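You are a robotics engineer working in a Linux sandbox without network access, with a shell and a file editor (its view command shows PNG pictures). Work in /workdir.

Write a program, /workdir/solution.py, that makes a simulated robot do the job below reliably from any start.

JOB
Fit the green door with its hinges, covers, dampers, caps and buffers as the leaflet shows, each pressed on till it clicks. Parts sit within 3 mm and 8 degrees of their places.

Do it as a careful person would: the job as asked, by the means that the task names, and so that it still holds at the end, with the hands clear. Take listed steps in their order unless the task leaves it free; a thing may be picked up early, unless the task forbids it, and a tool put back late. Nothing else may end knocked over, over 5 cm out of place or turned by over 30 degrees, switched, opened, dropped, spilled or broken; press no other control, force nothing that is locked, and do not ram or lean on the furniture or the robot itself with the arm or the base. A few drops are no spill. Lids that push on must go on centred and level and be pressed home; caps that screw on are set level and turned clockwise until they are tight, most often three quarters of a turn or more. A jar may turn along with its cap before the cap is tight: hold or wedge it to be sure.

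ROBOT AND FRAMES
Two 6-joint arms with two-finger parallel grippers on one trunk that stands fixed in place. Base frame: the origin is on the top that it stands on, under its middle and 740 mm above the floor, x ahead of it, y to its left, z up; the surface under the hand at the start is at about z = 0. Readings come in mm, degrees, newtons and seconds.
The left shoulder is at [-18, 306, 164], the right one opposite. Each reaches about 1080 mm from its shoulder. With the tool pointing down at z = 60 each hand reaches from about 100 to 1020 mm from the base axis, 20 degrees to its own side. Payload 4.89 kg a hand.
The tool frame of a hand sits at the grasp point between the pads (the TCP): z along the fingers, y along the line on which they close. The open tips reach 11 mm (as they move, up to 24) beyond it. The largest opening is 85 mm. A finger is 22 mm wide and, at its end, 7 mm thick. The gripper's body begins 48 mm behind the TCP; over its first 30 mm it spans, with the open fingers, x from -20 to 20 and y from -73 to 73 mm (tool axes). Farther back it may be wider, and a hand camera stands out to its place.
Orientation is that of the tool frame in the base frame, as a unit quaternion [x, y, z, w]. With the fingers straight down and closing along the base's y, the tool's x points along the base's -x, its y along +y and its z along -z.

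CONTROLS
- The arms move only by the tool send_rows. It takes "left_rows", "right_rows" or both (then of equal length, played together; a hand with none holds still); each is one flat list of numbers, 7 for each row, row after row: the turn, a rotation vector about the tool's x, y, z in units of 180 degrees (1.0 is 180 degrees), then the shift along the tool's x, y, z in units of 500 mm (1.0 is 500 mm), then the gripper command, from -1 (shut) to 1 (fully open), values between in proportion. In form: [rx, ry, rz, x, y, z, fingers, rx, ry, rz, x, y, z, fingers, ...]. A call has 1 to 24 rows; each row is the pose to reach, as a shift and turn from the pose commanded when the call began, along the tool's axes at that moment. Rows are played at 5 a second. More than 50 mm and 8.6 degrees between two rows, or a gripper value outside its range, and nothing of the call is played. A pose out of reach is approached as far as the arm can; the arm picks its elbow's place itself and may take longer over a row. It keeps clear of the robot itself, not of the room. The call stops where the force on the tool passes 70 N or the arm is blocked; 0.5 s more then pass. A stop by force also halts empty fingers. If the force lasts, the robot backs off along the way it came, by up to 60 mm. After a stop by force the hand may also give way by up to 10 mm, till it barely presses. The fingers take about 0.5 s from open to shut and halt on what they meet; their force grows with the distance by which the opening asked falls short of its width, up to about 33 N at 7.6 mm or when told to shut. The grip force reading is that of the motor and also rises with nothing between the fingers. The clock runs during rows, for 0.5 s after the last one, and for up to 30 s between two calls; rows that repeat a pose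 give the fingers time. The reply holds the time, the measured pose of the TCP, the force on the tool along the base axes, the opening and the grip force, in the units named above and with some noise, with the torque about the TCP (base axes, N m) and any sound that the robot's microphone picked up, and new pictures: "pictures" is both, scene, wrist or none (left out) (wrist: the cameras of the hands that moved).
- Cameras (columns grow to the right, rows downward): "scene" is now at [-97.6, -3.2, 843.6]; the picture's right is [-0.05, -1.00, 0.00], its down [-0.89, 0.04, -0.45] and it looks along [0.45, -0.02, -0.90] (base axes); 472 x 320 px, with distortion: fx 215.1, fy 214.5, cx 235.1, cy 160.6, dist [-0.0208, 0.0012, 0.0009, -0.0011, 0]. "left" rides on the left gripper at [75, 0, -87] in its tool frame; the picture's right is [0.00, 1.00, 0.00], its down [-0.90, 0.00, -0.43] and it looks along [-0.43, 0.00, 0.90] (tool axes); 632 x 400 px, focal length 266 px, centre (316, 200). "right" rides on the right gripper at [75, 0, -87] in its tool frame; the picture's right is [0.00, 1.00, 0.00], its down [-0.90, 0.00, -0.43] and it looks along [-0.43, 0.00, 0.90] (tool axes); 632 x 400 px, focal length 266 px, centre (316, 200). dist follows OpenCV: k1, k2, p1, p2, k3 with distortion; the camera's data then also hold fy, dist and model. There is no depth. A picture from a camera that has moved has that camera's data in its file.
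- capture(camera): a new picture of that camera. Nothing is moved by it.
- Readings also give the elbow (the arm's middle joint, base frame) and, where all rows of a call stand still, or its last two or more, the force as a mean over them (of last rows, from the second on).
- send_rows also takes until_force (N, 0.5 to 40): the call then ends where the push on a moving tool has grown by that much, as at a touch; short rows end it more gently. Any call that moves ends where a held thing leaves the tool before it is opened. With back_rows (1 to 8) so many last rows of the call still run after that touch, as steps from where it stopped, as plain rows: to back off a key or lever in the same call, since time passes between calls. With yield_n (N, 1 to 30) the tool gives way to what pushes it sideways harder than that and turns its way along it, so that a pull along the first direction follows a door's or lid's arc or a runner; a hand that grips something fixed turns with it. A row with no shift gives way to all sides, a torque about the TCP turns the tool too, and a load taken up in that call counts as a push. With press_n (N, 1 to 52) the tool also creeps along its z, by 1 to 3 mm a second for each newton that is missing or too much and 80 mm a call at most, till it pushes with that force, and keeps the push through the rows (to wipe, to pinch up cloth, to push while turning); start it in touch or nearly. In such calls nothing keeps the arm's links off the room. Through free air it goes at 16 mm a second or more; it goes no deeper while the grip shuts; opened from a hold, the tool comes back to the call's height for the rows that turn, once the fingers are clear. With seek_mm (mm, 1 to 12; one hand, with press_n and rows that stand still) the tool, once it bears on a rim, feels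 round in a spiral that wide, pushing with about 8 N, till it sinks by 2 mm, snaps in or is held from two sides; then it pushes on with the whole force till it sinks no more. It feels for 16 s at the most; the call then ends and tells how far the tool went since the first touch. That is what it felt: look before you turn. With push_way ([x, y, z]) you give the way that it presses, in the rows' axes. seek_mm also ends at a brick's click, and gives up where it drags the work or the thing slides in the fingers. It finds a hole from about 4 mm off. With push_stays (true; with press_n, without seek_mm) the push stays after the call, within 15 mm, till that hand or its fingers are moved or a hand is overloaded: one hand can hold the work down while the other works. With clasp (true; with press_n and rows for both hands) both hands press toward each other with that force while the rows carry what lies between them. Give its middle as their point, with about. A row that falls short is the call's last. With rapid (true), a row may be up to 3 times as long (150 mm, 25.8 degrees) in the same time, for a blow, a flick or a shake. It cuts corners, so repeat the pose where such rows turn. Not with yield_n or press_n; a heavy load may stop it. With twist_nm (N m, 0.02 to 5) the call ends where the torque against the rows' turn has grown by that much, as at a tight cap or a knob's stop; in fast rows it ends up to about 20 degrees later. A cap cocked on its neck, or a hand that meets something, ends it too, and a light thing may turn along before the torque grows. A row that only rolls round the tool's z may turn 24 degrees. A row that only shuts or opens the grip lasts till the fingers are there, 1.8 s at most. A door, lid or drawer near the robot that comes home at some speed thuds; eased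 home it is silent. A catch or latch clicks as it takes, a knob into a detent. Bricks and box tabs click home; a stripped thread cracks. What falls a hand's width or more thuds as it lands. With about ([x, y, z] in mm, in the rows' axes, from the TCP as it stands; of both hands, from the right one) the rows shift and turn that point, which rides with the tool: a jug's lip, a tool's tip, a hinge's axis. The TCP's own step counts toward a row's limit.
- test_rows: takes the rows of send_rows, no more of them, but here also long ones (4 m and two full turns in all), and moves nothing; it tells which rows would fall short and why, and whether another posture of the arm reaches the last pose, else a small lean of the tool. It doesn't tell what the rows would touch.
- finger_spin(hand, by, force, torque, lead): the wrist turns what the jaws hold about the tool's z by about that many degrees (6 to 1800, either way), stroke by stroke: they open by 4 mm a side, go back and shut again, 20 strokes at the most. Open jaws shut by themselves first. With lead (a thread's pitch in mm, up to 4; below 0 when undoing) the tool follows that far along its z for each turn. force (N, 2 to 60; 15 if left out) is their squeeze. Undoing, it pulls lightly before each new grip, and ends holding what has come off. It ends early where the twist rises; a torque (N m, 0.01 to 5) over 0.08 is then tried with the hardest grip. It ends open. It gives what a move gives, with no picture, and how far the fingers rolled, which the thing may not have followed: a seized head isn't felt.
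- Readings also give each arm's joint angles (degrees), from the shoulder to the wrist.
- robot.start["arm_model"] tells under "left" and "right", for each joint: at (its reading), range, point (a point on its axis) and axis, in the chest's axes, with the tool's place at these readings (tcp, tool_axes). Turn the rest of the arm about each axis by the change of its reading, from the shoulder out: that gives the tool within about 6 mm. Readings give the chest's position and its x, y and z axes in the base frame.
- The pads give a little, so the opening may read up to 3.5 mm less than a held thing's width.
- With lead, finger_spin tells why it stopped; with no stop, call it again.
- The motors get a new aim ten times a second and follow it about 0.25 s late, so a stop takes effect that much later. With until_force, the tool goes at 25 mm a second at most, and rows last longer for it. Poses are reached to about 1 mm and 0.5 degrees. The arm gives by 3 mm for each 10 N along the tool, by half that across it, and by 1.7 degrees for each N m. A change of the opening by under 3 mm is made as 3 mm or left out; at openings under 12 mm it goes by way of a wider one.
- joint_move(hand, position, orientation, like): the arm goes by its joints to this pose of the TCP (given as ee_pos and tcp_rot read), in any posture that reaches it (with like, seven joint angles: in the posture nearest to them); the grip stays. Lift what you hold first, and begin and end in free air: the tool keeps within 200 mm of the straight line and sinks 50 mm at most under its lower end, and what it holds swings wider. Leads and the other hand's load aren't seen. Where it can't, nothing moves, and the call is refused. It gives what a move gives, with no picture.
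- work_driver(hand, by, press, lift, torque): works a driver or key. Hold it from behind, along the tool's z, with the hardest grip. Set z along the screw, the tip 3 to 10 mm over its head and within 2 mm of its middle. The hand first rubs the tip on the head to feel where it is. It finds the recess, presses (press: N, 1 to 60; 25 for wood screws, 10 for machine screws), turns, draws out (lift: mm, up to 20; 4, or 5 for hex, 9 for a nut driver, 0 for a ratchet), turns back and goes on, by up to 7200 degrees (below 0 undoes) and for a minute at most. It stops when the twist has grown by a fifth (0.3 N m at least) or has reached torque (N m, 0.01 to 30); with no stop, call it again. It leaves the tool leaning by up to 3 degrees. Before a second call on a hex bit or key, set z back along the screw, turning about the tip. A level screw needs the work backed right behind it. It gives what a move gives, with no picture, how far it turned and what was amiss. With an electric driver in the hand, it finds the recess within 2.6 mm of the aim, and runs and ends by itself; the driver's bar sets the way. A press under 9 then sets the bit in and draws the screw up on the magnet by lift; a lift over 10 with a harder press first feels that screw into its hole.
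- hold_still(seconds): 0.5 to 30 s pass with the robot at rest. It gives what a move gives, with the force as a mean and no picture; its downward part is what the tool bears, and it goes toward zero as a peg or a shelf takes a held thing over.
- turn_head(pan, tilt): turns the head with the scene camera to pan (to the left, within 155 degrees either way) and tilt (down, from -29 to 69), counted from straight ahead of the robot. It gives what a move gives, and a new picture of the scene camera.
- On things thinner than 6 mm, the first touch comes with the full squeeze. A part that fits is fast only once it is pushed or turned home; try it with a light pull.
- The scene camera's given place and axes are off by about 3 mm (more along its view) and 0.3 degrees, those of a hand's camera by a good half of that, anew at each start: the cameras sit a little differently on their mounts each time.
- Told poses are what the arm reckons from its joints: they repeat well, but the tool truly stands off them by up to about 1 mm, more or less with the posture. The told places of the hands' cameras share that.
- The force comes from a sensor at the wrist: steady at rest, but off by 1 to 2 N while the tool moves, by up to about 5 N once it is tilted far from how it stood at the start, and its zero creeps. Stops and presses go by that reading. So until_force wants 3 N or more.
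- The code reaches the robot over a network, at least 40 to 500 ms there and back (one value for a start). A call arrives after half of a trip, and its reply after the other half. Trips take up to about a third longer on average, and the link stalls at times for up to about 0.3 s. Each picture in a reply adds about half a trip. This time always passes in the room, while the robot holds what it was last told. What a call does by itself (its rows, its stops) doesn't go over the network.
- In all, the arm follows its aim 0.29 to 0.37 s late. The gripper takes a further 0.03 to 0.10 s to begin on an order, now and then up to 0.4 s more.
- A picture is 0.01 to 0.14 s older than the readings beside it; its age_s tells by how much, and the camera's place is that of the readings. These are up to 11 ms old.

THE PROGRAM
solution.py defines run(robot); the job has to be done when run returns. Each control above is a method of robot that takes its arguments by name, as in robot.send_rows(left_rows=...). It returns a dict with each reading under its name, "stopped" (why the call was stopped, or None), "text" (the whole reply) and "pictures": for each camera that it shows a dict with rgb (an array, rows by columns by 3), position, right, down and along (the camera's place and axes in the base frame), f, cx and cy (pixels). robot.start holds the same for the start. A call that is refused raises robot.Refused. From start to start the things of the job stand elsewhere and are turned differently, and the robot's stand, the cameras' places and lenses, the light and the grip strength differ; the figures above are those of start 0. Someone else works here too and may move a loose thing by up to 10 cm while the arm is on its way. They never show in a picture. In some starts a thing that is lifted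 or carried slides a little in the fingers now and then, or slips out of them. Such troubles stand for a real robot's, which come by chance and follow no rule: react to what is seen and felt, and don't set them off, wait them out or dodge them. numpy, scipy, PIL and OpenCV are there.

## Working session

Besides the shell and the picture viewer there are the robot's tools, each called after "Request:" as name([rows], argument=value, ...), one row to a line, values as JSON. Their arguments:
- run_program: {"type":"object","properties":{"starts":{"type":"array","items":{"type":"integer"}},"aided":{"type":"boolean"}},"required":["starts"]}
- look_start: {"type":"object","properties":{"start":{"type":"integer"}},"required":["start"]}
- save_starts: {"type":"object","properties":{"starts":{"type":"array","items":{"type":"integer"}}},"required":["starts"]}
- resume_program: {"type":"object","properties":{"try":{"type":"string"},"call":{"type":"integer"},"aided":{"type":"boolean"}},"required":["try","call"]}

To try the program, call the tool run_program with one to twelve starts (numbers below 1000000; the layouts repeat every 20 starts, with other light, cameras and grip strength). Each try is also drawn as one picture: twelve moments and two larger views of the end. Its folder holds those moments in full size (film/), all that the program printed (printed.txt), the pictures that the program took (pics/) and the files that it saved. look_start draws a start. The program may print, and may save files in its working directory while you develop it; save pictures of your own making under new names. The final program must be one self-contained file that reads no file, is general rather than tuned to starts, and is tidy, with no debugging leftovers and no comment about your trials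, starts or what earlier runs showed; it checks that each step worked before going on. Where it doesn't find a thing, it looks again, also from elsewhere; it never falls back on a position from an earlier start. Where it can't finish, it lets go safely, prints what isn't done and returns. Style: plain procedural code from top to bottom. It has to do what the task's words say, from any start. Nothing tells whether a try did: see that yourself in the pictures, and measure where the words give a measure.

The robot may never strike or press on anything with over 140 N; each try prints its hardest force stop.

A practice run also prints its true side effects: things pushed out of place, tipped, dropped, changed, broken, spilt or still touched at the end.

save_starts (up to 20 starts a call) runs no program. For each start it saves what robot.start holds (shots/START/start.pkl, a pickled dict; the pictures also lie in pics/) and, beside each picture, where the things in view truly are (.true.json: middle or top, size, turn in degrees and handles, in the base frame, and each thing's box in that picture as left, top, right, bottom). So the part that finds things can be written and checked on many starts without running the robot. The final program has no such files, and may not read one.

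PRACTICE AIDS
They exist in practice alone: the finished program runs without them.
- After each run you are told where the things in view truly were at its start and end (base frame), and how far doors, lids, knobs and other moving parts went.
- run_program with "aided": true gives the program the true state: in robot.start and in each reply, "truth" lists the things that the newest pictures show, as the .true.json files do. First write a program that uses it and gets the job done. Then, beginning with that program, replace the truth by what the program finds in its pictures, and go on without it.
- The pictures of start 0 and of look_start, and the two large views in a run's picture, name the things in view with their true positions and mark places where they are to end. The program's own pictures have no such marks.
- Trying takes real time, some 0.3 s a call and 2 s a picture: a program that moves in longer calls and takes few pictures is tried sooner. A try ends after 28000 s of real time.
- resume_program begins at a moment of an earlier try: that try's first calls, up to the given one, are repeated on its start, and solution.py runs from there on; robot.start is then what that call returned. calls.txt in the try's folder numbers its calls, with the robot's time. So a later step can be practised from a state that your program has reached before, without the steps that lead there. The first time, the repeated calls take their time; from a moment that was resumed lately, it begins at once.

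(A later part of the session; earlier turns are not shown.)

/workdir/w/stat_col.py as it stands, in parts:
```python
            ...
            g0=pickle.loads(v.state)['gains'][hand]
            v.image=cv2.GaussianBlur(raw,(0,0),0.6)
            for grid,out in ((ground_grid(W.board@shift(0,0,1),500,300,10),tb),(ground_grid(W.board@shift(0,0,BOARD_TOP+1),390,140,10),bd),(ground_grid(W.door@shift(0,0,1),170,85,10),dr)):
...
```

```bash
cd /workdir; cat src/e_look.py
```

```text
# ---------------------------------------------------------------- looking round

def view_pose(hand, target, distance, yaw, pitch=0.0, roll=0.0):
    """The tool pose that shows the target from that far, clear of the fingers; from above if it doesn't lean."""
    spot = put(W.camera[hand], distance * unit(np.array([0, -0.2, 1])))
    return shift(*target) @ turn(Z, yaw) @ turn(Y, pitch + 14) @ turn(X, roll) @ DOWN @ shift(*-spot)


LEANS = ((-14, 0), (-35, 0), (10, 0), (28, 0), (-14, 25), (-14, -25))


def look_at(hand, target, distance, earlier=(), spread=30, twist=0, leans=LEANS):
    """Take a picture of a place, if it can be `spread` degrees aside and `twist` round from the earlier views."""
    start, extra, boxes = posture(hand), hand_balls(opening(hand), W.load[hand]), scene_boxes()
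    other = standing_balls(OTHER[hand]) if W.holder == OTHER[hand] else base_balls(OTHER[hand])
    sides = [camera_pose(view)[:3, 3] - target for view in earlier]
    large = boxes[(norm(boxes[:, :3, :3], axis=(1, 2)) > 60) & (point_gaps(target, boxes) > 1)]
    ring, choices = target + np.c_[circle(7, 8), np.zeros(8)], []
    for yaw, lean, farther in itertools.product(range(0, 360, 20), leans, (1, 1.3, 1.8)):
        pose = view_pose(hand, target, distance * farther, yaw, *lean)
        q = solve_arm(hand, pose)
        if q is not None:
            eye = put(pose, W.camera[hand][:3, 3])
            likeness = sum(max(0, spread - angle(side, eye - target)) for side in sides)
            likeness += sum(max(0, twist - angle(view.tool[:3, X], pose[:3, X])) for view in earlier) / 2
            cost = np.abs((q - start) * (1.5, 1, 1, 1, 1, 0.6)).max() + 8 * likeness + 300 * (farther - 1)
            cost += 1.5 * norm(np.subtract(lean, leans[0])) + 600 * behind_boxes(ring, eye, large).mean()
            choices.append((cost, q, eye))
    clear = (q for _, q, eye in sorted(choices, key=lambda choice: choice[0])
             if not behind_boxes(np.array([target + 14 * UP]), eye, large)[0]
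             and arm_gap(hand, q, extra, boxes, other) > 14)
    for q in itertools.islice(clear, 3):
        with contextlib.suppress(Setback):
            travel(hand, q)
            return take_view(hand)
    raise NoView(f"the {hand} hand can't get a view of {np.round(target)}")


def near_hand(point):
    return "left" if point[Y] > W.board[Y, 3] else "right"


def lookers(point):
    """The hands whose cameras may be sent to a point, the nearer one first."""
    return [hand for hand in (near_hand(point), OTHER[near_hand(point)]) if W.load[hand] is None]


def look_round(hands, target, distance, count, spread=35):
    """Pictures of a place from several sides, by the first of the hands that can take them."""
    views = []
    for hand in hands:
        with contextlib.suppress(NoView):
            while len(views) < count:
                views.append(look_at(hand, target, distance, views, spread))
    if not views:
        raise NoView(f"neither hand can get a view of {np.round(target)}")
    return views


def glance(hand, pose):
    """A picture from higher up and aside, with the hand turned as it is at that pose."""
    extra, boxes = hand_balls(opening(hand), W.load[hand]), scene_boxes()
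    for x, y, up in (-60, 0, 70), (-35, 0, 60), (0, 45, 50), (0, -45, 50), (0, 0, 60):
        q = solve_arm(hand, shift(0, 0, up) @ pose @ shift(x, y, 0))
        if q is not None and arm_gap(hand, q, extra, boxes, standing_balls(OTHER[hand])) > 12:
            travel(hand, q)
            break
    return take_view(hand)


def survey(spots, distance=320):
    """Look down at these places, given in the board's axes."""
    views = []
    for x, y in spots:
        target = put(W.board, (x, y, JIG_TOP))
        with contextlib.suppress(NoView):
            views.append(look_at(lookers(target)[0], target, distance, leans=((5, 0), (-14, 0), (20, 0))))
    return views


SURVEY = [(side * x, y) for side in (-1, 1)
          for x, y in ((20, 0), (210, 100), (400, 100), (400, -110), (210, -110), (300, 0))]


def sink(points, heights, tilt=None):
    """How a thing settles on what is at these heights under its points, given from its centre of weight.

    Gives its tilt toward x and y and its rise, and the heights that are left.
    """
    plane = points * (1, 1, 0) + UP
    move = linprog((0, 0, 1), -plane, heights, bounds=[(tilt and -tilt, tilt)] * 2 + [(None, None)]).x
    return move, heights + plane @ move


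def door_bearing():
    """The points of the door's underside, in its own x and y, that rest on the board."""
    under = ground_grid(np.eye(4), 180, 95, 5).reshape(-1, 3)
    heights = clearances(put(W.door, under) * (1, 1, 0) + 30 * UP, W.board @ MODELS["board"].boxes)
    return under[sink(under, np.minimum(heights, 30))[1] < 0.25, :2]


def settled(part, pose):
    """The pose in which a part would come to rest, if it were let go at that one."""
    model = MODELS[part.kind]
    ground = np.concatenate([ground_boxes()[:2], blinds(part)])
    for _ in range(3):
        centre, points = put(pose, model.boxes[0][:3, 3]), put(pose, np.concatenate([model.at, model.points]))
        (x, y, rise), _ = sink(points - centre, clearances(points, boxes_near(ground, centre, 70)), 0.07)
        pose = shift(*centre + rise * UP) @ spin(np.degrees((y, -x, 0))) @ shift(*-centre) @ pose
    return pose


def set_door(pose):
    W.door = pose
    for part in W.parts:
        if part.seat is not None:
            part.pose = pose @ part.seat


BOARD_SHADOW = 0.6                      # the shadow at its foot makes the board seem that much lower
FLAT = (0, 0, 0, 1e7, 1e7, 0)           # springs that keep a thing's tilt
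LEVEL = (0, 0, 1e5, 1e7, 1e7, 0)        # and its height too


def find_board(views):
    rough = rough_board(views)
    level = shift(*W.board[:2, 3], 0) @ turn(Z, heading(W.board))
    door = NO_BOXES if W.door is None else W.door @ MODELS["door"].boxes
    fits = [fit(MODELS["board"], start, views, (9, 7) + COARSE, door, (start, LEVEL))
            for start in (level, rough) if start is not None]
    W.board = max(fits, key=lambda found: found[1])[0]


def find_door(views):
    """Find the door anew in views from high up; tells whether it was found."""
    rough = rough_door(views)
    if rough is None:
        return False
    whole = assembly()
    fits = [fit(whole, rough @ turn(Z, a), views, (12, 9) + COARSE) for a in (0, 180)]
    pose, score = max(fits, key=lambda found: found[1])
    if score > 0.3:
        set_door(pose)
    return score > 0.3


def balance_colours(views):
    """Take what is left of the colour cast out of each hand's camera, by the known tints of the board."""
    grid = ground_grid(W.board @ shift(0, 0, BOARD_TOP + 1), 390, 140, 10).reshape(-1, 3)
    for hand in HANDS:
        seen = [(view, grid[in_sight(view, grid, scene_boxes())]) for view in views if view.camera == hand]
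        colours = [sample(view.image, project(view, points)[0]) for view, points in seen if len(points)]
        if colours:
            red, yellow = np.median(tints(np.concatenate(colours)), 1)
            gains = np.exp([0.18 - red, 0, yellow - 0.43]).astype(np.float32)
            W.gains[hand] = W.gains[hand] * gains
            for view, _ in seen:
                view.image *= gains


def calibrate(views):
    """Learn from near views of the door how the hands' cameras truly sit."""
    for hand in HANDS[::-1]:
        cup = min((put(W.door, cup[:3, 3]) for cup in CUPS), key=lambda p: norm(p - W.shoulder[hand]))
        near = []
        for distance in 140, 140, 140, 200:
            near.append(look_at(hand, cup, distance, near, 40, 60))
        views = views + near
    door, score = fit(MODELS["door"], W.door, views, COARSE + COARSE, calibrate=True)
    board, _ = fit(MODELS["board"], W.board, views, COARSE, door @ MODELS["door"].boxes, (W.board, FLAT))
    W.board = shift(0, 0, -board[Z, 3]) @ board
    W.rise = shift(0, 0, -board[Z, 3] - BOARD_SHADOW)
    set_door(W.rise @ door)
    return score


def track_door(views, seat=None):
    """Take the door's place from near views of it; it keeps its height and tilt unless it has plainly rocked."""
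    whole, loose = assembly(), part_boxes(p for p in W.parts if p.seat is None)
    pose, score = fit(whole, W.door, views, (12, 9) + COARSE, loose, (W.door, LEVEL))
    rocked = pose
    for _ in range(3):
        rocked, better = fit(whole, rocked, views, (9,) + COARSE, loose, (rocked, (0, 0, 3, 30, 30, 0)))
    if better > score + (0.03 if len(views) > 1 else 0.1) and angle(rocked[:3, Z], pose[:3, Z]) > 0.5:
        pose, score = rocked, better
    if seat is not None:
        keep = np.add(LEVEL, (1, 1, 0, 0, 0, 300))
        pose, near = fit(assembly(seat[:3, 3], 75), pose, views, FINE, loose, (pose, keep))
        score = min(score, near + 0.1)
    if score < 0.4:
        W.door_known = False
        raise Setback("the door is not where it was")
    set_door(pose)
    return score


def track_board(views):
    """The board lies loose: take its place anew from what near views show of it."""
    on_it = np.concatenate([W.door @ MODELS["door"].boxes, part_boxes(W.parts)])
    pose, score = fit(MODELS["board"], W.board, views, COARSE, on_it, (W.board, np.add(LEVEL, (1, 1, 0, 0, 0, 3e4))))
    if score > 0.4:
        W.board = pose


def search_door():
    """Look for the door from high up, then take its place from near by."""
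    views = survey([(-60, 0), (60, 0), (0, -110)], 340)
    if not find_door(views):
        views += survey(SURVEY)
        find_board(views)
        if not find_door(views):
            raise Setback("the door can't be found")
    for cup in CUPS:
        target = put(W.door, cup[:3, 3])
        views += look_round(lookers(target), target, 170, 2, 45)
    set_door(fit(assembly(), W.door, views, COARSE, part_boxes(p for p in W.parts if p.seat is None))[0])
    W.door_known = True


def refine(part, start, views, reaches=COARSE):
    """Fit a loose part to the views, at rest on the ground if that fits about as well: (pose, score)."""
    model = MODELS[part.kind]
    pose, score = fit(model, start, views, reaches, blinds(part))
    rest = settled(part, pose) if part.kind != "hinge" and score > 0.2 else None
    if rest is not None and differs(part.kind, rest, pose) < 7:
        rest, other = fit(model, rest, views, COARSE[1:], blinds(part), (rest, LEVEL), np.eye(4))
        if other > score - 0.12:
            pose, score = rest, other
    if part.kind == "buffer":
        x, y, _ = (-UP if abs(pose[Z, Z]) < 0.9 else start[:3, X]) @ pose[:3, :3]
        pose = pose @ turn(Z, math.degrees(math.atan2(y, x)))
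    return pose, score


def near_views(part, hands=None):
    target = middle_of(part)
    return look_round(hands or lookers(target), target, 110 + MODELS[part.kind].radius, 2)


def recognise(part, views):
    """A loose part's pose by near views of where it was, and how far that is to be believed."""
    def judge(start):
        pose, score = refine(part, start, views, (8, 6) + COARSE)
        expected = part.lying is not None and not part.misses and differs(part.kind, pose, part.pose) < 4
        has_room = box_gap(pose @ MODELS[part.kind].boxes, taken) > -5
        return pose, has_room * max(merit(part.kind, pose, score, views, part), 0.85 * score * expected)

    taken = part_boxes(p for p in W.parts if p is not part and (p.seat is not None or p.kind == part.kind))
    pose, value = judge(part.pose)
    if value < 0.6 or part.kind != "hinge":
        other, _ = locate(part.kind, put(pose if value > 0.3 else part.pose, SEARCH[part.kind][0]), views, part)
        if other is not None:
            return max((pose, value), judge(other), key=lambda found: found[1])
    return pose, value


def neighbours(part):
    """The loose parts that lie near one, the nearest first."""
    loose = [p for p in W.parts if p is not part and p.pose is not None and p.seat is None]
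    gaps = [box_gap(part_boxes([part]), part_boxes([p]), 40) for p in loose]
    return [loose[k] for k in np.argsort(gaps) if gaps[k] < 35]


def identify(part, views):
    """Take the poses of a loose part and its neighbours from near views; if they don't show the part, it is lost."""
    track_board(views)
    for neighbour in neighbours(part):
        pose, value = recognise(neighbour, views)
        if value > 0.45:
            neighbour.pose = pose
    pose, value = recognise(part, views)
    in_doubt = part.lying is None and part.setbacks % 5 == 4
    if value < (0.53 if in_doubt else 0.38):
        part.pose, part.near = None, middle_of(part)
        part.misses.append(part.near)
        raise Setback(f"a {part.kind} is not where it was thought to be")
    part.pose = pose
    if value > 0.53 or part.lying is not None:
        part.misses = []
    return views


def inspect(part):
    """Look closely at a loose part and take its pose from that; tells the views."""
    views = []
    with contextlib.suppress(NoView):
        views = near_views(part)
    return identify(part, views)


def check_hand(hand, *views):
    """See how the part sits between the fingers now; the first view is the hand's own.

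    One camera can't tell a shift along its line of sight, so a part that has plainly moved is taken to have slid down.
    """
    check_grip(hand)
    part, tool = W.load[hand], views[0].tool
    model, alone = MODELS[part.kind], [SimpleNamespace(**{**vars(view), "boxes": view.bare}) for view in views]
    guess = tool @ part.in_hand
    middle = put(guess, model.middle)
    x, _, z = (middle - camera_pose(views[0])[:3, 3]) @ tool[:3, :3]
    sight = shift(*middle - tool[:3, 3]) @ tool @ turn(Y, math.degrees(math.atan2(x, z)))

    def fit_from(move, reaches, firm):
        start = sight @ move @ inv(sight) @ guess
        springs = firm, 10, 4 * firm if len(views) == 1 else firm, 1e4, 4 * firm + 200 * (part.kind == "buffer"), 1e4
        return fit(model, start, alone, reaches, hold=(start, springs), axes=sight)

    pose, score = fit_from(np.eye(4), COARSE[3:], 15)
    down = unit(-sight[Z, :3] * (1, 0, 1))
    moves = [shift(*down * far) for far in (0, 2.5, 5, 8)] + [shift(across, 0, 0) for across in (-5, -2.5, 2.5, 5)]
    moves += [shift(0, 0, far) for far in (5, 10) if part.kind == "hinge" and score < 0.5]
    for move, degrees in itertools.product(moves, (0,) if part.kind == "buffer" else (0, -12, 12)):
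        other, better = fit_from(move @ turn(Y, degrees), COARSE[2:], 2)
        better -= 0.08 + 0.006 * apart(other, guess)[1]
        if better > score:
            pose, score = other, better
    move = inv(sight) @ pose @ inv(guess) @ sight
    if len(views) == 1 and move[X, 3] * np.sign(down[X]) > 2 and abs(down[X]) > 0.4:
        deeper = move[X, 3] * down[Z] / down[X]
        pose, score = fit_from(shift(0, 0, deeper - move[Z, 3]) @ move, FINE, 15)
    part.in_hand = inv(tool) @ pose
    return score


def new_part(kind):
    return SimpleNamespace(kind=kind, pose=None, in_hand=None, seat=None, lying=None, near=None, misses=[],
                           clicked_at=None, rechecked=False, presses=0, bumps=0, moves=0, setbacks=0)


def middle_of(part):
    return put(part.pose, MODELS[part.kind].middle)


def spot_parts(kind, views, frame, half_x, half_y, count):
    """The likeliest poses of parts of that kind in an area, apart from those that are known."""
    boxes, found, sure = MODELS[kind].boxes, [], []
    misses = [point for part in W.parts if part.kind == kind for point in part.misses]
    for seed in find_seeds(kind, views, frame, half_x, half_y, 6 + 5 * count):
        alike = np.concatenate([part_boxes(p for p in W.parts if p.kind == kind)] + [pose @ boxes for pose in sure])
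        if len(sure) < count and point_gaps(seed, alike).min(initial=99) > 2:
            pose, value = locate(kind, seed, views)
            if value > 0.28 and box_gap(pose @ boxes, np.concatenate([alike, part_boxes(W.parts)])) > -5:
                value *= 0.7 ** sum(norm(put(pose, MODELS[kind].middle) - point) < 15 for point in misses)
                found.append((pose, value))
                if value > 0.55:
                    sure.append(pose)
    poses = []
    for pose, _ in sorted(found, key=lambda f: -f[1]):
        if all(box_gap(pose @ boxes, other @ boxes) > -3 for other in poses):
            poses.append(pose)
    return poses[:count]


def find_parts(views):
    """Give a place to each part that has none, as far as these views show one."""
    for kind in "damper", "hinge", "cover", "cap", "buffer":
        lost = [p for p in W.parts if p.kind == kind and p.pose is None and p.in_hand is None]
        if lost:
            for part, pose in zip(lost, spot_parts(kind, views, W.board @ shift(0, -40, 0), 540, 290, len(lost))):
                part.pose = pose


def search_part(part):
    """Look for a part round where it was last, then all over, then all over from other places."""
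    if part.near is not None and len(part.misses) < 3:
        target = np.r_[part.near[:2], JIG_TOP]
        with contextlib.suppress(NoView):
            views = look_round(lookers(target), target, 260, 4)
            part.pose = next(iter(spot_parts(part.kind, views, shift(*target[:2], 0), 180, 180, 1)), None)
    if part.pose is None and len(part.misses) < 5:
        find_parts(survey(SURVEY))
    if part.pose is None:
        spots = [(side * x, y) for side in (-1, 1) for y, row in ((-250, (450, 280, 90)), (-60, (90, 280, 470)),
                                                                  (150, (470, 280, 90))) for x in row]
        find_parts(survey(spots + W.random.uniform(-35, 35, (len(spots), 2)), 250))
    if part.pose is None:
        part.setbacks += 3
        raise Setback(f"a {part.kind} can't be found")
```

```bash
cd /workdir; sed -i 's/            v.image=cv2.GaussianBlur(raw,(0,0),0.6)/            v.rgb=raw; v.image=cv2.GaussianBlur(raw,(0,0),0.6)/' w/stat_col.py; time python3 w/stat_col.py; cat src/z_run.py
```

```text
024_start57 l [80. 67. 55.] [114.  84.  49.] [94. 92. 66.] [0.16 0.17] [0.32 0.53] 0.0 [1. 1. 1.] [1. 1. 1.]
025_start116 l [73. 70. 64.] [117.  92.  56.] [72. 85. 66.] [0.04 0.07] [0.2  0.44] 0.0 [0.97 1.   1.03] [0.98 1.   1.02]
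024_start66 l [72. 71. 65.] [109.  89.  54.] [72. 87. 67.] [0.02 0.07] [0.19 0.44] 0.0 [1. 1. 1.] [0.99 1.   1.01]
026_start101 l [76. 73. 67.] [123. 100.  61.] [79. 97. 73.] [0.03 0.08] [0.19 0.46] 0.0 [0.99 1.   1.03] [0.99 1.   1.03]
024_start64 l [77. 74. 71.] [109.  87.  54.] [79. 96. 76.] [0.04 0.03] [0.21 0.42] 0.0 [1. 1. 1.] [0.97 1.   0.98]
022_start34 l [76. 74. 69.] [100.  81.  49.] [65. 81. 62.] [0.02 0.06] [0.19 0.45] 0.0 [1. 1. 1.] [0.99 1.   1.02]
025_start110 r [123. 120. 106.] [142. 116.  68.] [70. 87. 62.] [0.03 0.11] [0.19 0.49] 0.0 [1.   1.   1.06] [0.99 1.   1.07]
022_start29 r [121. 120. 114.] [153. 128.  81.] [ 85. 108.  84.] [0.01 0.04] [0.17 0.42] 0.0 [1. 1. 1.] [1.01 1.   0.99]
026_start107 r [122. 121. 114.] [158. 131.  82.] [79. 98. 75.] [0.01 0.06] [0.17 0.44] 0.0 [1.01 1.   1.  ] [1.01 1.   1.01]
023_start52 r [124. 121. 115.] [160. 133.  86.] [ 85. 106.  82.] [0.02 0.04] [0.17 0.41] 0.0 [1. 1. 1.] [1.01 1.   0.98]
023_start37 r [126. 122. 112.] [157. 128.  78.] [76. 93. 69.] [0.03 0.07] [0.19 0.45] 0.0 [1. 1. 1.] [0.99 1.   1.02]
022_start33 r [126. 123. 116.] [158. 130.  81.] [ 87. 109.  83.] [0.02 0.05] [0.18 0.43] 0.0 [1. 1. 1.] [1. 1. 1.]
027_start140 r [128. 123. 112.] [158. 128.  76.] [79. 97. 71.] [0.04 0.08] [0.2  0.47] 0.0 [0.99 1.   1.02] [0.98 1.   1.04]
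025_start111 r [129. 127. 119.] [147. 121.  75.] [78. 98. 74.] [0.01 0.06] [0.17 0.44] 0.0 [1.01 1.   1.01] [1.01 1.   1.01]
026_start137 r [140. 136. 124.] [171. 141.  86.] [ 90. 110.  82.] [0.03 0.08] [0.18 0.45] 0.0 [1.   1.   1.01] [1.   1.   1.03]
027_start157 r [144. 137. 124.] [180. 143.  88.] [ 86. 104.  76.] [0.05 0.1 ] [0.21 0.47] 0.0 [0.98 1.   1.03] [0.97 1.   1.04]
021_start30 r [136. 138. 132.] [155. 134.  85.] [ 85. 111.  86.] [-0.02  0.04] [0.14 0.42] 0.0 [1. 1. 1.] [1.04 1.   0.99]
027_start154 r [197. 195. 179.] [249. 232. 147.] [151. 187. 142.] [0.01 0.08] [0.04 0.43] 0.33 [1.02 1.   0.97] [1.15 1.   1.  ]
140 139 table [0.02 0.06] [0.04 0.04] [-0.09 -0.05] [0.16 0.17] board [0.18 0.44] [0.04 0.04] diff [0.16 0.38] [0.   0.01]
# ---------------------------------------------------------------- the job

def begin(robot):
    W.robot, W.reading, W.clicks, W.random = robot, {}, 0, np.random.default_rng(0)
    note(robot.start)
    W.grip = {hand: min(opening(hand), FULL_OPEN) for hand in HANDS}
    W.load, W.width, W.holder = dict.fromkeys(HANDS), dict.fromkeys(HANDS), None
    W.board, W.door, W.door_known, W.bearing = None, None, False, None
    W.balked, W.daring = {hand: [] for hand in HANDS}, 0
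    W.parts = [new_part(kind) for kind in KINDS for _ in SEATS[kind]]
    W.shoulder = {"left": SHOULDER, "right": put(MIRROR, SHOULDER)}
    W.mount, W.rise = {camera: np.eye(4) for camera in (*HANDS, "scene")}, np.eye(4)
    W.gains = {camera: white_balance(picture["rgb"]) for camera, picture in robot.start["pictures"].items()}
    views = [make_view(camera, picture) for camera, picture in robot.start["pictures"].items()]
    W.camera = {view.camera: inv(view.tool) @ view.told for view in views if view.camera in HANDS}
    return views


def take_stock(views):
    """Find the board, the door and the parts."""
    for pan, tilt in (0, 62), (25, 55), (-25, 55), (None, None):
        W.board, W.door = rough_board(views), rough_door(views)
        if W.board is not None or pan is None:
            break
        views = views + [make_view("scene", note(W.robot.turn_head(pan=pan, tilt=tilt))["pictures"]["scene"])]
    if W.board is None:
        raise Setback("the board can't be found")
    views = survey(SURVEY)
    find_board(views)
    if not find_door(views):
        search_door()
    W.resting = {hand: resting_balls(hand) for hand in HANDS}
    balance_colours(views)
    W.door_known = calibrate(views) > 0.4
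    find_parts(views)


def hand_with(part):
    return next((hand for hand in HANDS if W.load[hand] is part), None)


def take(part, plan, views):
    if plan.pick.hand != views[-1].camera:
        seen = part.pose
        with contextlib.suppress(NoView):
            views = identify(part, near_views(part, [plan.pick.hand]))
        if differs(part.kind, part.pose, seen) > 5:
            raise Setback(f"the {part.kind} is no longer as it was seen")
        part.pose = min((part.pose @ twin for twin in twins(part.kind)), key=lambda pose: apart(pose, seen)[1])
    pick_up(part, plan.pick, views)
    if plan.meeting is not None:
        hand_over(part, plan.pick, plan.place, plan.meeting)


def shove_aside(part):
    bore = bore_round(part.pose)
    if part.kind == "buffer" and bore is not None:
        return roll_buffer(part, bore)
    levels, W.daring = put(part.pose, MODELS[part.kind].points)[:, Z], 6 * (part.setbacks % 3)
    plan = plan_shove(part_boxes([part]), scene_boxes(part), shove_moves(part)[:20],
                      np.arange(levels.min() + 4, levels.max() - 3, 8)[:2], 24 * (part.kind in ("hinge", "cover")))
    if plan is None:
        raise Setback(f"the fingers can't get at a {part.kind}")
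    part.pose = shift(*shove(plan)) @ part.pose


def move_aside(part, plan, views):
    """Bring a part to where there is room round it; with no plan to carry it, push it."""
    if plan is None:
        return shove_aside(part)
    take(part, plan, views)
    lay_down(part, plan.place)
    part.moves += 1


def clear_away(part):
    views = inspect(part)
    move_aside(part, plan_carry(part, rest_goals(part, part.pose, False)), views)


def put_down(part, on_door=True):
    """Lay down a part that is in a hand."""
    hand = hand_with(part)
    stop = (plan_leave(hand, rest_goals(part, part.lying, on_door))
            or plan_leave(hand, rest_goals(part, DOWN @ part.in_hand, on_door)))
    if stop is None:
        raise Setback(f"there is no place to lay the {part.kind}")
    lay_down(part, stop)


def seen_at(part, seat, views):
    pose, score = fit(MODELS[part.kind], W.door @ seat, views, FINE, blinds(part), (W.door @ seat, 5))
    return score > 0.3 and differs(part.kind, pose, W.door @ seat) < 2.5


def confirm(part, seat, clicked):
    """See whether a part that was pressed on sits at its place. The door may have rocked meanwhile."""
    part.pose = W.door @ seat
    if clicked:
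        part.clicked_at = seat
    hand = min(HANDS, key=lambda hand: norm(tool_pose(hand)[:3, 3] - middle_of(part)) + 200 * (hand == W.holder))
    leave_door()
    clicked = part.clicked_at is not None
    if not (clicked and seen_at(part, seat, [take_view(hand)])):
        views = near_views(part)
        track_door(views)
        part.pose = W.door @ seat
        if not (clicked and seen_at(part, seat, views)):
            W.door_known, middle = False, middle_of(part)
            identify(part, views)
            if norm(middle_of(part) - middle) > 5 or not clicked and differs(part.kind, part.pose, W.door @ seat) > 2:
                raise Setback(f"the {part.kind} does not sit at its place")
            W.door_known = True
        if not clicked and part.presses < 3:
            raise Setback(f"the {part.kind} has not clicked")
    part.seat, part.pose = seat, W.door @ seat
    W.balked = {hand: [] for hand in HANDS}


def work_on(part):
    """Take the next steps with a part, from whatever state it is in."""
    hand, W.daring = hand_with(part), 0
    if not W.door_known:
        search_door()
    if hand is not None:
        check_hand(hand, take_view(hand))
        stop = plan_leave(hand, seat_goals(part)) if part.setbacks % 3 else None
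        if stop is None:
            return put_down(part)
    elif part.clicked_at is not None and not part.rechecked:
        part.rechecked = True
        return confirm(part, part.clicked_at, True)
    else:
        part.rechecked = False
        strays = [p for seat in free_seats(part.kind) for p in lying_on(part.kind, seat) if p.kind != part.kind]
        if strays and part.setbacks % 3 < 2:
            part.setbacks += 1
            return clear_away(strays[0])
        if part.pose is None:
            search_part(part)
        views, seats = inspect(part), [seat for _, seat, _ in seat_goals(part)]
        if any(differs(part.kind, part.pose, W.door @ seat) < 25 for seat in seats):
            track_door(views)
        seat = next((seat for seat in seats if lies_on(part.kind, part.pose, seat)), None)
        if seat is not None and part.setbacks % 4 != 3:
            return confirm(part, seat, press_home(part, seat))
        plan = plan_next(part)
        if plan is None or plan.place.seat is None:
            part.setbacks += 1
            if plan is None and part.setbacks % 3 == 1 and neighbours(part):
                return clear_away(neighbours(part)[0])
            return move_aside(part, plan, views)
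        take(part, plan, views)
        stop = plan.place
    confirm(part, stop.seat, put_on(part, stop) or press_home(part, stop.seat))


def clear_work_room():
    """Push the door back if it lies too near the leaflet. Take those parts away that door or hinges would run into."""
    gap = box_gap(work_boxes(), W.board @ SURROUNDINGS[1:3])
    move = W.board[:3, Y] * (gap - 22) * (gap < -5)
    room = shift(*move) @ np.concatenate([work_boxes(), W.door @ MODELS["door"].boxes if move.any() else NO_BOXES])
    for part in W.parts:
        if part.kind != "hinge" and part.pose is not None and box_gap(part_boxes([part]), room) < 12:
            clear_away(part)
    if move.any():
        others = np.concatenate([fixed_boxes(), part_boxes(W.parts)])
        plan = plan_shove(W.door @ MODELS["door"].boxes, others, [(0, move)], [W.door[Z, 3] - 9], 80)
        if plan is None:
            raise Setback("the door can't be pushed off the leaflet")
        W.door_known = False
        set_door(shift(*shove(plan)) @ W.door)
        search_door()


def attempt(step, *arguments):
    """Try a step; after a setback or any other fault, say so and take the holding hand off the door."""
    try:
        step(*arguments)
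        return True
    except Exception as trouble:
        print(f"Setback: {trouble}.")
        with contextlib.suppress(Setback, W.robot.Refused):
            leave_door()
        return False


def fit_parts():
    for kind in KINDS:
        while todo := [part for part in W.parts if part.kind == kind and part.seat is None]:
            part = next((p for p in W.load.values() if p is not None), min(todo, key=lambda p: p.setbacks // 4))
            if part.setbacks > 36:
                return
            if part.kind != kind:
                part.setbacks += not attempt(put_down, part, False)
            elif not attempt(work_on, part):
                part.setbacks += 1


def withdraw(hand):
    """Lay down what the hand still holds and raise it clear of the work."""
    if W.load[hand] is not None:
        put_down(W.load[hand])
    make_way(hand, (put(W.door, [(x, 0, 0) for x in (-120, 0, 120)]), np.full(3, 150.0)))


def run(robot):
    views = begin(robot)
    if attempt(take_stock, views) or attempt(take_stock, views):
        attempt(clear_work_room)
        fit_parts()
        for hand in HANDS:
            if not attempt(withdraw, hand):
                attempt(withdraw, hand)
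    missing = [part.kind for part in W.parts if part.seat is None]
    print("Not fitted: " + ", ".join(missing) + "." if missing else "All parts are fitted.")
real	0m34.211s
user	0m30.997s
sys	0m2.565s
```

```bash
cd /workdir; cat w/sub.py; cat src/b_models.py; cat w/hooks.py
```

```text
def sub(path, old, new, count=1):
    path='/workdir/'+path
    s=open(path).read()
    assert old in s, (path, old)
    open(path,'w').write(s.replace(old,new,count))
def between(path, a, b, new):
    path='/workdir/'+path
    s=open(path).read(); i=s.index(a); j=s.index(b,i) if b else len(s)
    open(path,'w').write(s[:i]+new+s[j:])
# ---------------------------------------------------------------- shapes of the things

def solid(points, rounding=0.0):
    points = np.array(points, float)
    hull = ConvexHull(points)
    low, high = points.min(0), points.max(0)
    return SimpleNamespace(points=points, hull=hull, rounding=rounding,
                           planes=np.unique(hull.equations.round(5) + 0.0, axis=0),
                           box=box(low[X], high[X], low[Y], high[Y], low[Z], high[Z]))


def block(x0, x1, y0, y1, z0, z1, rounding=0.0):
    return solid(list(itertools.product((x0, x1), (y0, y1), (z0, z1))), rounding)


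def circle(radius, count):
    a = np.arange(count) * 2 * np.pi / count
    return radius * np.c_[np.cos(a), np.sin(a)]


def peg(x, y, z0, z1, radius, count=20, rounding=0.0):
    return solid([(x + a, y + b, z) for z in (z0, z1) for a, b in circle(radius, count)], rounding)


def prism(outline, half_width):
    return solid([(x, y, z) for x, z in outline for y in (-half_width, half_width)])


def disc(x, y, z, radius, count=12):
    """Outline of a round mark, as a polygon whose sides have their middles on the circle."""
    return np.c_[circle(radius / math.cos(math.pi / count), count) + (x, y), np.full(count, z)]


def within(solids, points):
    inside = np.zeros(len(points), bool)
    for s in solids:
        inside |= (points @ s.planes[:, :3].T + s.planes[:, 3]).max(1) < 0
    return inside


SHARP, SMOOTH, SPOT, RIM = 0, 1, 2, 3


def make_model(solids, spots=(), rims=(), step=1.5):
    """A shape with points along all edges that a camera may see; spots are dark, rims of any shade."""
    rows = []

    def along(a, b):
        count = max(1, round(norm(b - a) / step))
        return a + np.outer((np.arange(count) + 0.5) / count, b - a)

    for s in solids:
        for i, triangle in enumerate(s.hull.simplices):
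            for k, j in enumerate(s.hull.neighbors[i]):
                n1, n2 = s.hull.equations[i, :3], s.hull.equations[j, :3]
                if j < i or n1 @ n2 > 0.9999:
                    continue
                a, b = s.points[np.delete(triangle, k)]
                points = along(a, b)
                for p, q in ((n1, n2), (n2, n1)):
                    points = points[~within(solids, points + 0.2 * unit(p - q * (p @ q)) - 0.02 * q)]
                style = (SHARP, s.rounding) if n1 @ n2 < 0.8 else (SMOOTH, 0)
                rows += [np.r_[p, unit(b - a), n1, n2, style] for p in points]
    for outlines, style in ((spots, SPOT), (rims, RIM)):
        for outline in outlines:
            for a, b in zip(outline, np.roll(outline, -1, 0)):
                rows += [np.r_[p, unit(b - a), UP, UP, style, 0] for p in along(a, b)]
    rows = np.array(rows)
    points = np.concatenate([s.points for s in solids])
    middle = (points.min(0) + points.max(0)) / 2
    return SimpleNamespace(solids=solids, boxes=np.array([s.box for s in solids]), points=points, middle=middle,
                           radius=norm(points - middle, axis=1).max(), at=rows[:, :3], along=rows[:, 3:6],
                           n1=rows[:, 6:9], n2=rows[:, 9:12], style=rows[:, 12], rounding=rows[:, 13:])


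# The door and the board have their long sides along x. The door's origin is on its top, the board's on the
# table. A hinge's origin is the middle of its cup, level with the door's top; its arm runs along x.
DOOR_THICKNESS, BOARD_TOP, STRIP_TOP, JIG_TOP = 19.0, 9.0, 15.0, 25.0
CUPS = [shift(x, 72.5, 0) @ turn(Z, 90) for x in (-115, 115)]
BUFFER_HOLES = [shift(x, -73, 0) for x in (-158, 158)]
JIG_BORES = [shift(x, 54.6, JIG_TOP) @ turn(Z, 90) for x in (-258, 258)]
HINGE_DOTS = [(-6, -24, 2, 2.85), (-6, 24, 2, 2.85), (60, 0, 22, 3.95), (74, 0, 22, 2.9)]
HINGE_SLOT = np.array([(25, -4, 22), (43, -4, 22), (43, 4, 22), (25, 4, 22.0)])

MODELS = {
    "door": make_model(
        [block(-180, 180, -95, 95, -DOOR_THICKNESS, 0)],
        [disc(*put(cup, (-6, y, 0)), 4) for cup in CUPS for y in (-24, 24)]
        + [disc(*hole[:3, 3], 4) for hole in BUFFER_HOLES],
        [disc(*cup[:3, 3], 17.6, 32) for cup in CUPS], step=6),
    "board": make_model(
        [block(-400, 400, -150, 150, 0, BOARD_TOP)]
        + [block(s * 100, s * 140, -125, 55, BOARD_TOP, STRIP_TOP) for s in (-1, 1)]
        + [block(s * 215, s * 385, 25, 95, BOARD_TOP, JIG_TOP) for s in (-1, 1)],
        [disc(*put(bore, (-6, y, 0)), 4) for bore in JIG_BORES for y in (-24, 24)]
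        + [disc(x, 55, JIG_TOP, 4) for x in (-353, 353)],
        [disc(*bore[:3, 3], 17.8, 24) for bore in JIG_BORES], step=8),
    "hinge": make_model(
        [block(-18, 1, -31, 31, 0, 2), block(17, 83, -8, 8, 8, 22, 0.7), peg(0, 0, -11, 0, 17.2, 24),
         peg(-6, -24, -9, 0, 3.8, 12), peg(-6, 24, -9, 0, 3.8, 12),
         prism([(4.5, 1), (4.5, 7), (7, 12.5), (11, 17), (17, 19.5), (17, 1)], 7.2),
         prism([(17, 1), (26, 1), (29.5, 8), (17, 8)], 7.2)],
        [disc(*dot) for dot in HINGE_DOTS] + [HINGE_SLOT], step=2),
    "cover": make_model(
        [block(-11.5, 11.5, -34.5, 34.5, -2, 4, 1.7),
         block(-11.5, 11.5, -34.5, -31.5, -4, -2), block(-11.5, 11.5, 31.5, 34.5, -4, -2)]),
    "damper": make_model(
        [block(-14, 14, -11.5, 11.5, -1.5, 10.5, 1.7),
         block(-14, 14, -11.5, -8.5, -10.5, -1.5), block(-14, 14, 8.5, 11.5, -10.5, -1.5),
         solid([(x, a, 4.5 + b) for x in (-25, -14) for a, b in circle(3.5, 16)], 1.0)]),
    "cap": make_model(
        [block(-15, 15, -11.2, 11.2, 3, 6, 0.6), block(-15, 15, -11.2, -8.4, -6, 3), block(-15, 15, 8.4, 11.2, -6, 3)]),
    "buffer": make_model([peg(0, 0, -0.9, 9, 6.85, 36, 1.8), peg(0, 0, -9, -0.9, 3.8, 24, 1.5)], step=1),
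}

# What stands round the board, in the board's axes.
LEAFLET = shift(0, 163, 0) @ turn(X, -28.7) @ box(-212, 212, 0, 10, 0, 305)
SURROUNDINGS = np.array([
    box(-700, 1500, -450, 400, -100, 0),        # table
    LEAFLET, box(-212, 212, 260, 400, 0, 170),  # leaflet and its stand
    box(-700, 1500, 365, 600, 0, 1200),         # wall behind
    box(-800, -590, -1200, 400, 0, 1200),       # wall to the left
    box(-700, 1500, 105, 400, 620, 1200), box(-700, 1500, 240, 400, 480, 620),      # shelf and its brackets
    box(545, 1500, -340, 400, 0, 60), box(680, 1500, -340, 400, 0, 170),            # the next bench
    box(620, 1500, 85, 400, 0, 130), box(620, 1500, 150, 400, 0, 275),              # and its leaflet
])
HEAD_POST = np.array([box(-50, 50, -50, 50, 0, 70), box(-110, 80, -30, 30, 65, 110),
                      shift(-2, 0, 100) @ turn(Y, -9) @ box(-26, 26, -26, 26, 0, 700),
                      box(-220, -40, -90, 90, 740, 950)])

# The board with the wide bores of its jigs left open.
BOARD_BOXES = np.array(
    [*MODELS["board"].boxes[:3]]
    + [box(s * x0, s * x1, y0, y1, BOARD_TOP, z) for s in (-1, 1) for x0, x1, y0, y1, z in (
        (215, 240, 25, 95, JIG_TOP), (276, 385, 25, 95, JIG_TOP), (240, 276, 25, 36.6, JIG_TOP),
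        (240, 276, 72.6, 95, JIG_TOP), (240, 276, 36, 73, JIG_TOP - 13))]
    + [bore @ turn(Z, a) @ box(17.8, 26, -8, 8, -13, 0) for bore in JIG_BORES for a in range(0, 360, 30) if a % 90])

# Where each kind of part belongs on the door.
SEATS = {
    "hinge": CUPS,
    "cover": [cup @ shift(-8.5, 0, 4.3) for cup in CUPS],
    "damper": [cup @ shift(33.9, 0, 23.5) for cup in CUPS],
    "cap": [cup @ shift(65.9, 0, 18.5) for cup in CUPS],
    "buffer": BUFFER_HOLES,
}


def assembly(middle=MODELS["door"].middle, radius=np.inf):
    """The door and the parts that are fast on it, as one shape, with its edges within a radius of a point."""
    pieces = [(MODELS["door"], np.eye(4))] + [(MODELS[p.kind], p.seat) for p in W.parts if p.seat is not None]
    points = np.concatenate([put(T, m.at) for m, T in pieces])
    near = norm(points - middle, axis=1) < radius
    whole = SimpleNamespace(middle=middle, at=points[near])
    whole.solids = [SimpleNamespace(planes=s.planes @ inv(T)) for m, T in pieces for s in m.solids]
    for name in "along", "n1", "n2":
        setattr(whole, name, np.concatenate([getattr(m, name) @ T[:3, :3].T for m, T in pieces])[near])
    for name in "style", "rounding":
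        setattr(whole, name, np.concatenate([getattr(m, name) for m, _ in pieces])[near])
    return whole


def free_seats(kind):
    taken = [p.seat[:3, 3] for p in W.parts if p.kind == kind and p.seat is not None]
    return [seat for seat in SEATS[kind] if all(norm(seat[:3, 3] - point) > 20 for point in taken)]


def bore_round(pose):
    """The middle of the jig's bore that a small part at this pose has sunk into, or None."""
    bores = (W.board @ np.array(JIG_BORES))[:, :3, 3]
    return next((bore for bore in bores if norm(pose[:3, 3] - bore + 6 * UP) < 12 and pose[Z, 3] < bore[Z]), None)


def fixed_boxes():
    return np.concatenate([W.board @ SURROUNDINGS, HEAD_POST, W.board @ BOARD_BOXES])


def part_boxes(parts):
    return np.concatenate([NO_BOXES] + [p.pose @ MODELS[p.kind].boxes for p in parts if p.pose is not None])


def scene_boxes(without=None):
    """Boxes round all that stands on or by the table, but for the part named."""
    door = NO_BOXES if W.door is None else W.door @ MODELS["door"].boxes
    return np.concatenate([fixed_boxes(), door, part_boxes(p for p in W.parts if p is not without)])
# ---------------------------------------------------------------- dev hooks
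import warnings; warnings.simplefilter("ignore")
import pickle, time, traceback, base64
DEV = SimpleNamespace(views=[], tag="", log=[], t0=time.time(), calls=0, resume=None)
class Counting:
    def __init__(s, robot): s._r = robot; s.start = robot.start; s.Refused = robot.Refused
    def __getattr__(s, name):
        def call(**k):
            r = getattr(s._r, name)(**k)
            DEV.calls += 1
            st = r.get("stopped")
            if st and "has grown" not in st and "changed by as much" not in st and "touch" not in st or k.get("seek_mm"):
                print(f"  <c{DEV.calls}> {st} | {r['text'][:260] if k.get('seek_mm') else ''}".replace("\n", " "))
            if r.get("heard") and r["heard"] != "snap": print(f"  <c{DEV.calls}> heard {r['heard']}")
            DEV.reply = r
            return r
        return call
_take_view = take_view
def take_view(camera):
    view = _take_view(camera)
    d = {k: v for k, v in vars(view).items() if k not in ("image", "rgb")}
    d.update(png=cv2.imencode(".png", view.rgb)[1], tag=DEV.tag, truth=DEV.reply.get("truth"), time=W.reading["time_s"],
             opening=opening(camera) if camera in HANDS else None, state=pickle.dumps(dev_state()))
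    view.number = len(DEV.views)
    DEV.views.append(d)
    return view
def dev_state():
    s = {k: v for k, v in vars(W).items() if k not in ("robot", "reading")}
    s["reading"] = {k: v for k, v in W.reading.items() if k not in ("pictures", "text", "truth", "arm_model")}
    return s
def dev_save():
    pickle.dump({"views": DEV.views, "log": DEV.log, "state": dev_state()}, open("dev.pkl", "wb"))
_run, _begin = run, begin
def begin(robot):
    return _begin(robot if isinstance(robot, Counting) else Counting(robot))
def run(robot):
    import builtins, io
    np.set_printoptions(precision=2, suppress=True, linewidth=170)
    log, short = open("log.txt", "w"), []
    def both(*a):
        text = " ".join(map(str, a)); log.write(text + "\n"); log.flush()
        if not text.startswith(" "): builtins.print(text[:1500])
    globals()["print"] = both
    try:
        if DEV.resume:
            vars(W).update(pickle.loads(base64.b64decode(DEV.resume))); W.robot = Counting(robot); note(robot.start)
            DEV.calls = DEV.first
            (globals().get("experiment") or fit_parts)()
            print("left:", [part.kind for part in W.parts if part.seat is None])
        else:
            (globals().get("experiment") or _run)(robot)
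    except BaseException:
        print(traceback.format_exc())
    dev_save()
    print("dev: sim", W.reading["time_s"], "real", round(time.time() - DEV.t0), "cpu", round(time.process_time()), "views", len(DEV.views))
def _brief(v):
    if isinstance(v, np.ndarray) and v.shape == (4, 4):
        return f"{v[:3, 3].round(1)}{Rotation.from_matrix(v[:3, :3]).as_euler('ZYX', degrees=True).round(1)}".replace("  ", " ").replace("[ ", "[").replace(" ]", "]")
    if isinstance(v, (float, np.floating)): return f"{v:.2f}"
    if isinstance(v, tuple): return "(" + ", ".join(map(_brief, v)) + ")"
    return str(v) if isinstance(v, (str, bool, int, np.bool_, type(None))) else "."
def trace(name, before=None, after=None):
    f = globals()[name]
    def g(*a, **k):
        b = before(*a, **k) if before else None
        r = f(*a, **k)
        if after is not False:
            print(f"  [{W.reading['time_s']:.0f} c{DEV.calls} v{len(DEV.views)-1}] {name} {after(r, b, *a, **k) if after else _brief(r)}")
        return r
    globals()[name] = g
def _stop(s): return f"{s.hand[0]} w{s.width:.0f}/{s.gape:.0f} t{angle((s.pose @ s.grasp)[:3, 2], -UP):.0f} at {s.grasp[:3, 3].round(0)} room {s.cost:.0f} e{getattr(s, 'effort', 0):.0f}" + (f" lift {s.lift:.0f}" if s.lift > .1 else "")
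def _plan(r, b, part, goals):
    what = part.kind + (" to seat" if goals and goals[0][1] is not None else " ASIDE")
    if r is None: return f"{what} NONE cpu {time.process_time() - b:.0f}"
    return f"{what} c{r.cost:.0f} {_stop(r.pick)} -> {_stop(r.place)} {r.place.pose[:2, 3].round()}{' HANDOVER' * (r.meeting is not None)} cpu {time.process_time() - b:.0f}"
def _checkpoint(part):
    DEV.tag = part.kind
    DEV.log.append(("state", DEV.calls, pickle.dumps(dev_state())))
    print(f" == {part.kind} c{DEV.calls} t{W.reading['time_s']:.0f} setbacks {part.setbacks}")
    if time.time() - DEV.t0 > 5200: raise KeyboardInterrupt("dev time limit")
trace("work_on", _checkpoint, False)
trace("plan_carry", lambda *a, **k: time.process_time(), _plan)
trace("plan_leave", None, lambda r, b, *a: r and _stop(r))
trace("track_door", lambda *a: W.door, lambda r, b, v, seat=None: f"{r:.2f} d{_brief(inv(b @ (np.eye(4) if seat is None else seat)) @ W.door @ (np.eye(4) if seat is None else seat))}")
trace("check_hand", lambda h, *v: W.load[h].in_hand, lambda r, b, h, v, *w: f"{r:.2f}{'x2' * len(w)} o{opening(h)} d{_brief(inv(b) @ W.load[h].in_hand)}{_true(v, W.load[h])}")
trace("identify", lambda p, *a: p.pose, lambda r, b, p, *a: f"{p.kind} {r[0].camera[0]} {_brief(p.pose)} moved {differs(p.kind, b, p.pose):.1f} m{refine(p, p.pose, r)[1]:.2f}")
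trace("shove", None, lambda r, b, p: f"{p.hand} {_brief(p.start)} moved {r.round()} of {(p.end - p.start)[:3, 3].round()}")
trace("come_down", None, lambda r, b, h, *a: f"{h[0]} short {r:.1f}")
trace("feel_in", lambda h, w: tool_pose(h), lambda r, b, h, w: f"moved {(tool_pose(h) - b)[:3, 3].round(1)}")
trace("press", lambda h, k, z, height: (height(), W.clicks), lambda r, b, h, k, z, height: f"{b[0]:.1f}->{height():.1f} f{(force(h) - z).round(0)} clicks {W.clicks - b[1]}")
trace("close_on", None, lambda r, b, p, pose, stop: f"o{opening(stop.hand)} f{force(stop.hand).round(0)}")
trace("hold_door", None, lambda r, b, *a: f"{W.holder and (put(inv(W.door), put(tool_pose(W.holder), (0, 0, tip_reach(0)))).round(1), force(W.holder).round(0))}".replace("array", ""))
trace("calibrate", None, lambda r, b, v: f"{r:.2f} door {_brief(W.door)} rise {W.rise[2, 3]:.1f}")
trace("search_door", None, lambda r, b: _brief(W.door))
trace("search_part", None, lambda r, b, p: _brief(p.pose))
trace("take_stock", None, lambda r, b, v: " ".join(f"{p.kind[:3]}{None if p.pose is None else middle_of(p).round()}" for p in W.parts) + f" gains {W.gains['left']} {W.gains['right']}")
trace("confirm", None, lambda r, b, p, seat, c: f"{p.kind} DONE clicked {c}")
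def _short(r, b, hand, poses, **o):
    q = W.balked[hand][-1] if W.balked[hand] else None
    e = hand_balls(opening(hand), W.load[hand])
    keep, W.balked[hand] = W.balked[hand], []
    g = arm_gap(hand, posture(hand), e, scene_boxes(), standing_balls(OTHER[hand])); W.balked[hand] = keep
    return f"{hand} at {posture(hand).round()} gap {g:.0f} goal {None if q is None else q.round()} other {posture(OTHER[hand]).round()}"
_play = play
def play(hand, poses, **o):
    r = _play(hand, poses, **o)
    if r == "it fell short": print(f"  <c{DEV.calls}> SHORT", _short(r, None, hand, poses))
    return r
def _true(view, part):
    if not DEV.reply.get("truth"): return ""
    mine = put(view.tool @ part.in_hand, MODELS[part.kind].middle)
    c = min((np.array(o["centre"], float) for o in DEV.reply["truth"] if "centre" in o), key=lambda c: norm(c - mine))
    return f" true-mine(tool) {((c - mine) @ view.tool[:3, :3]).round(1)}"

_attempt = attempt
def attempt(step, *a):
    def traced(*a):
        try: return step(*a)
        except Setback: raise
        except Exception:
            print("FAULT", traceback.format_exc()[-1200:]); raise
    return _attempt(traced, *a)
```

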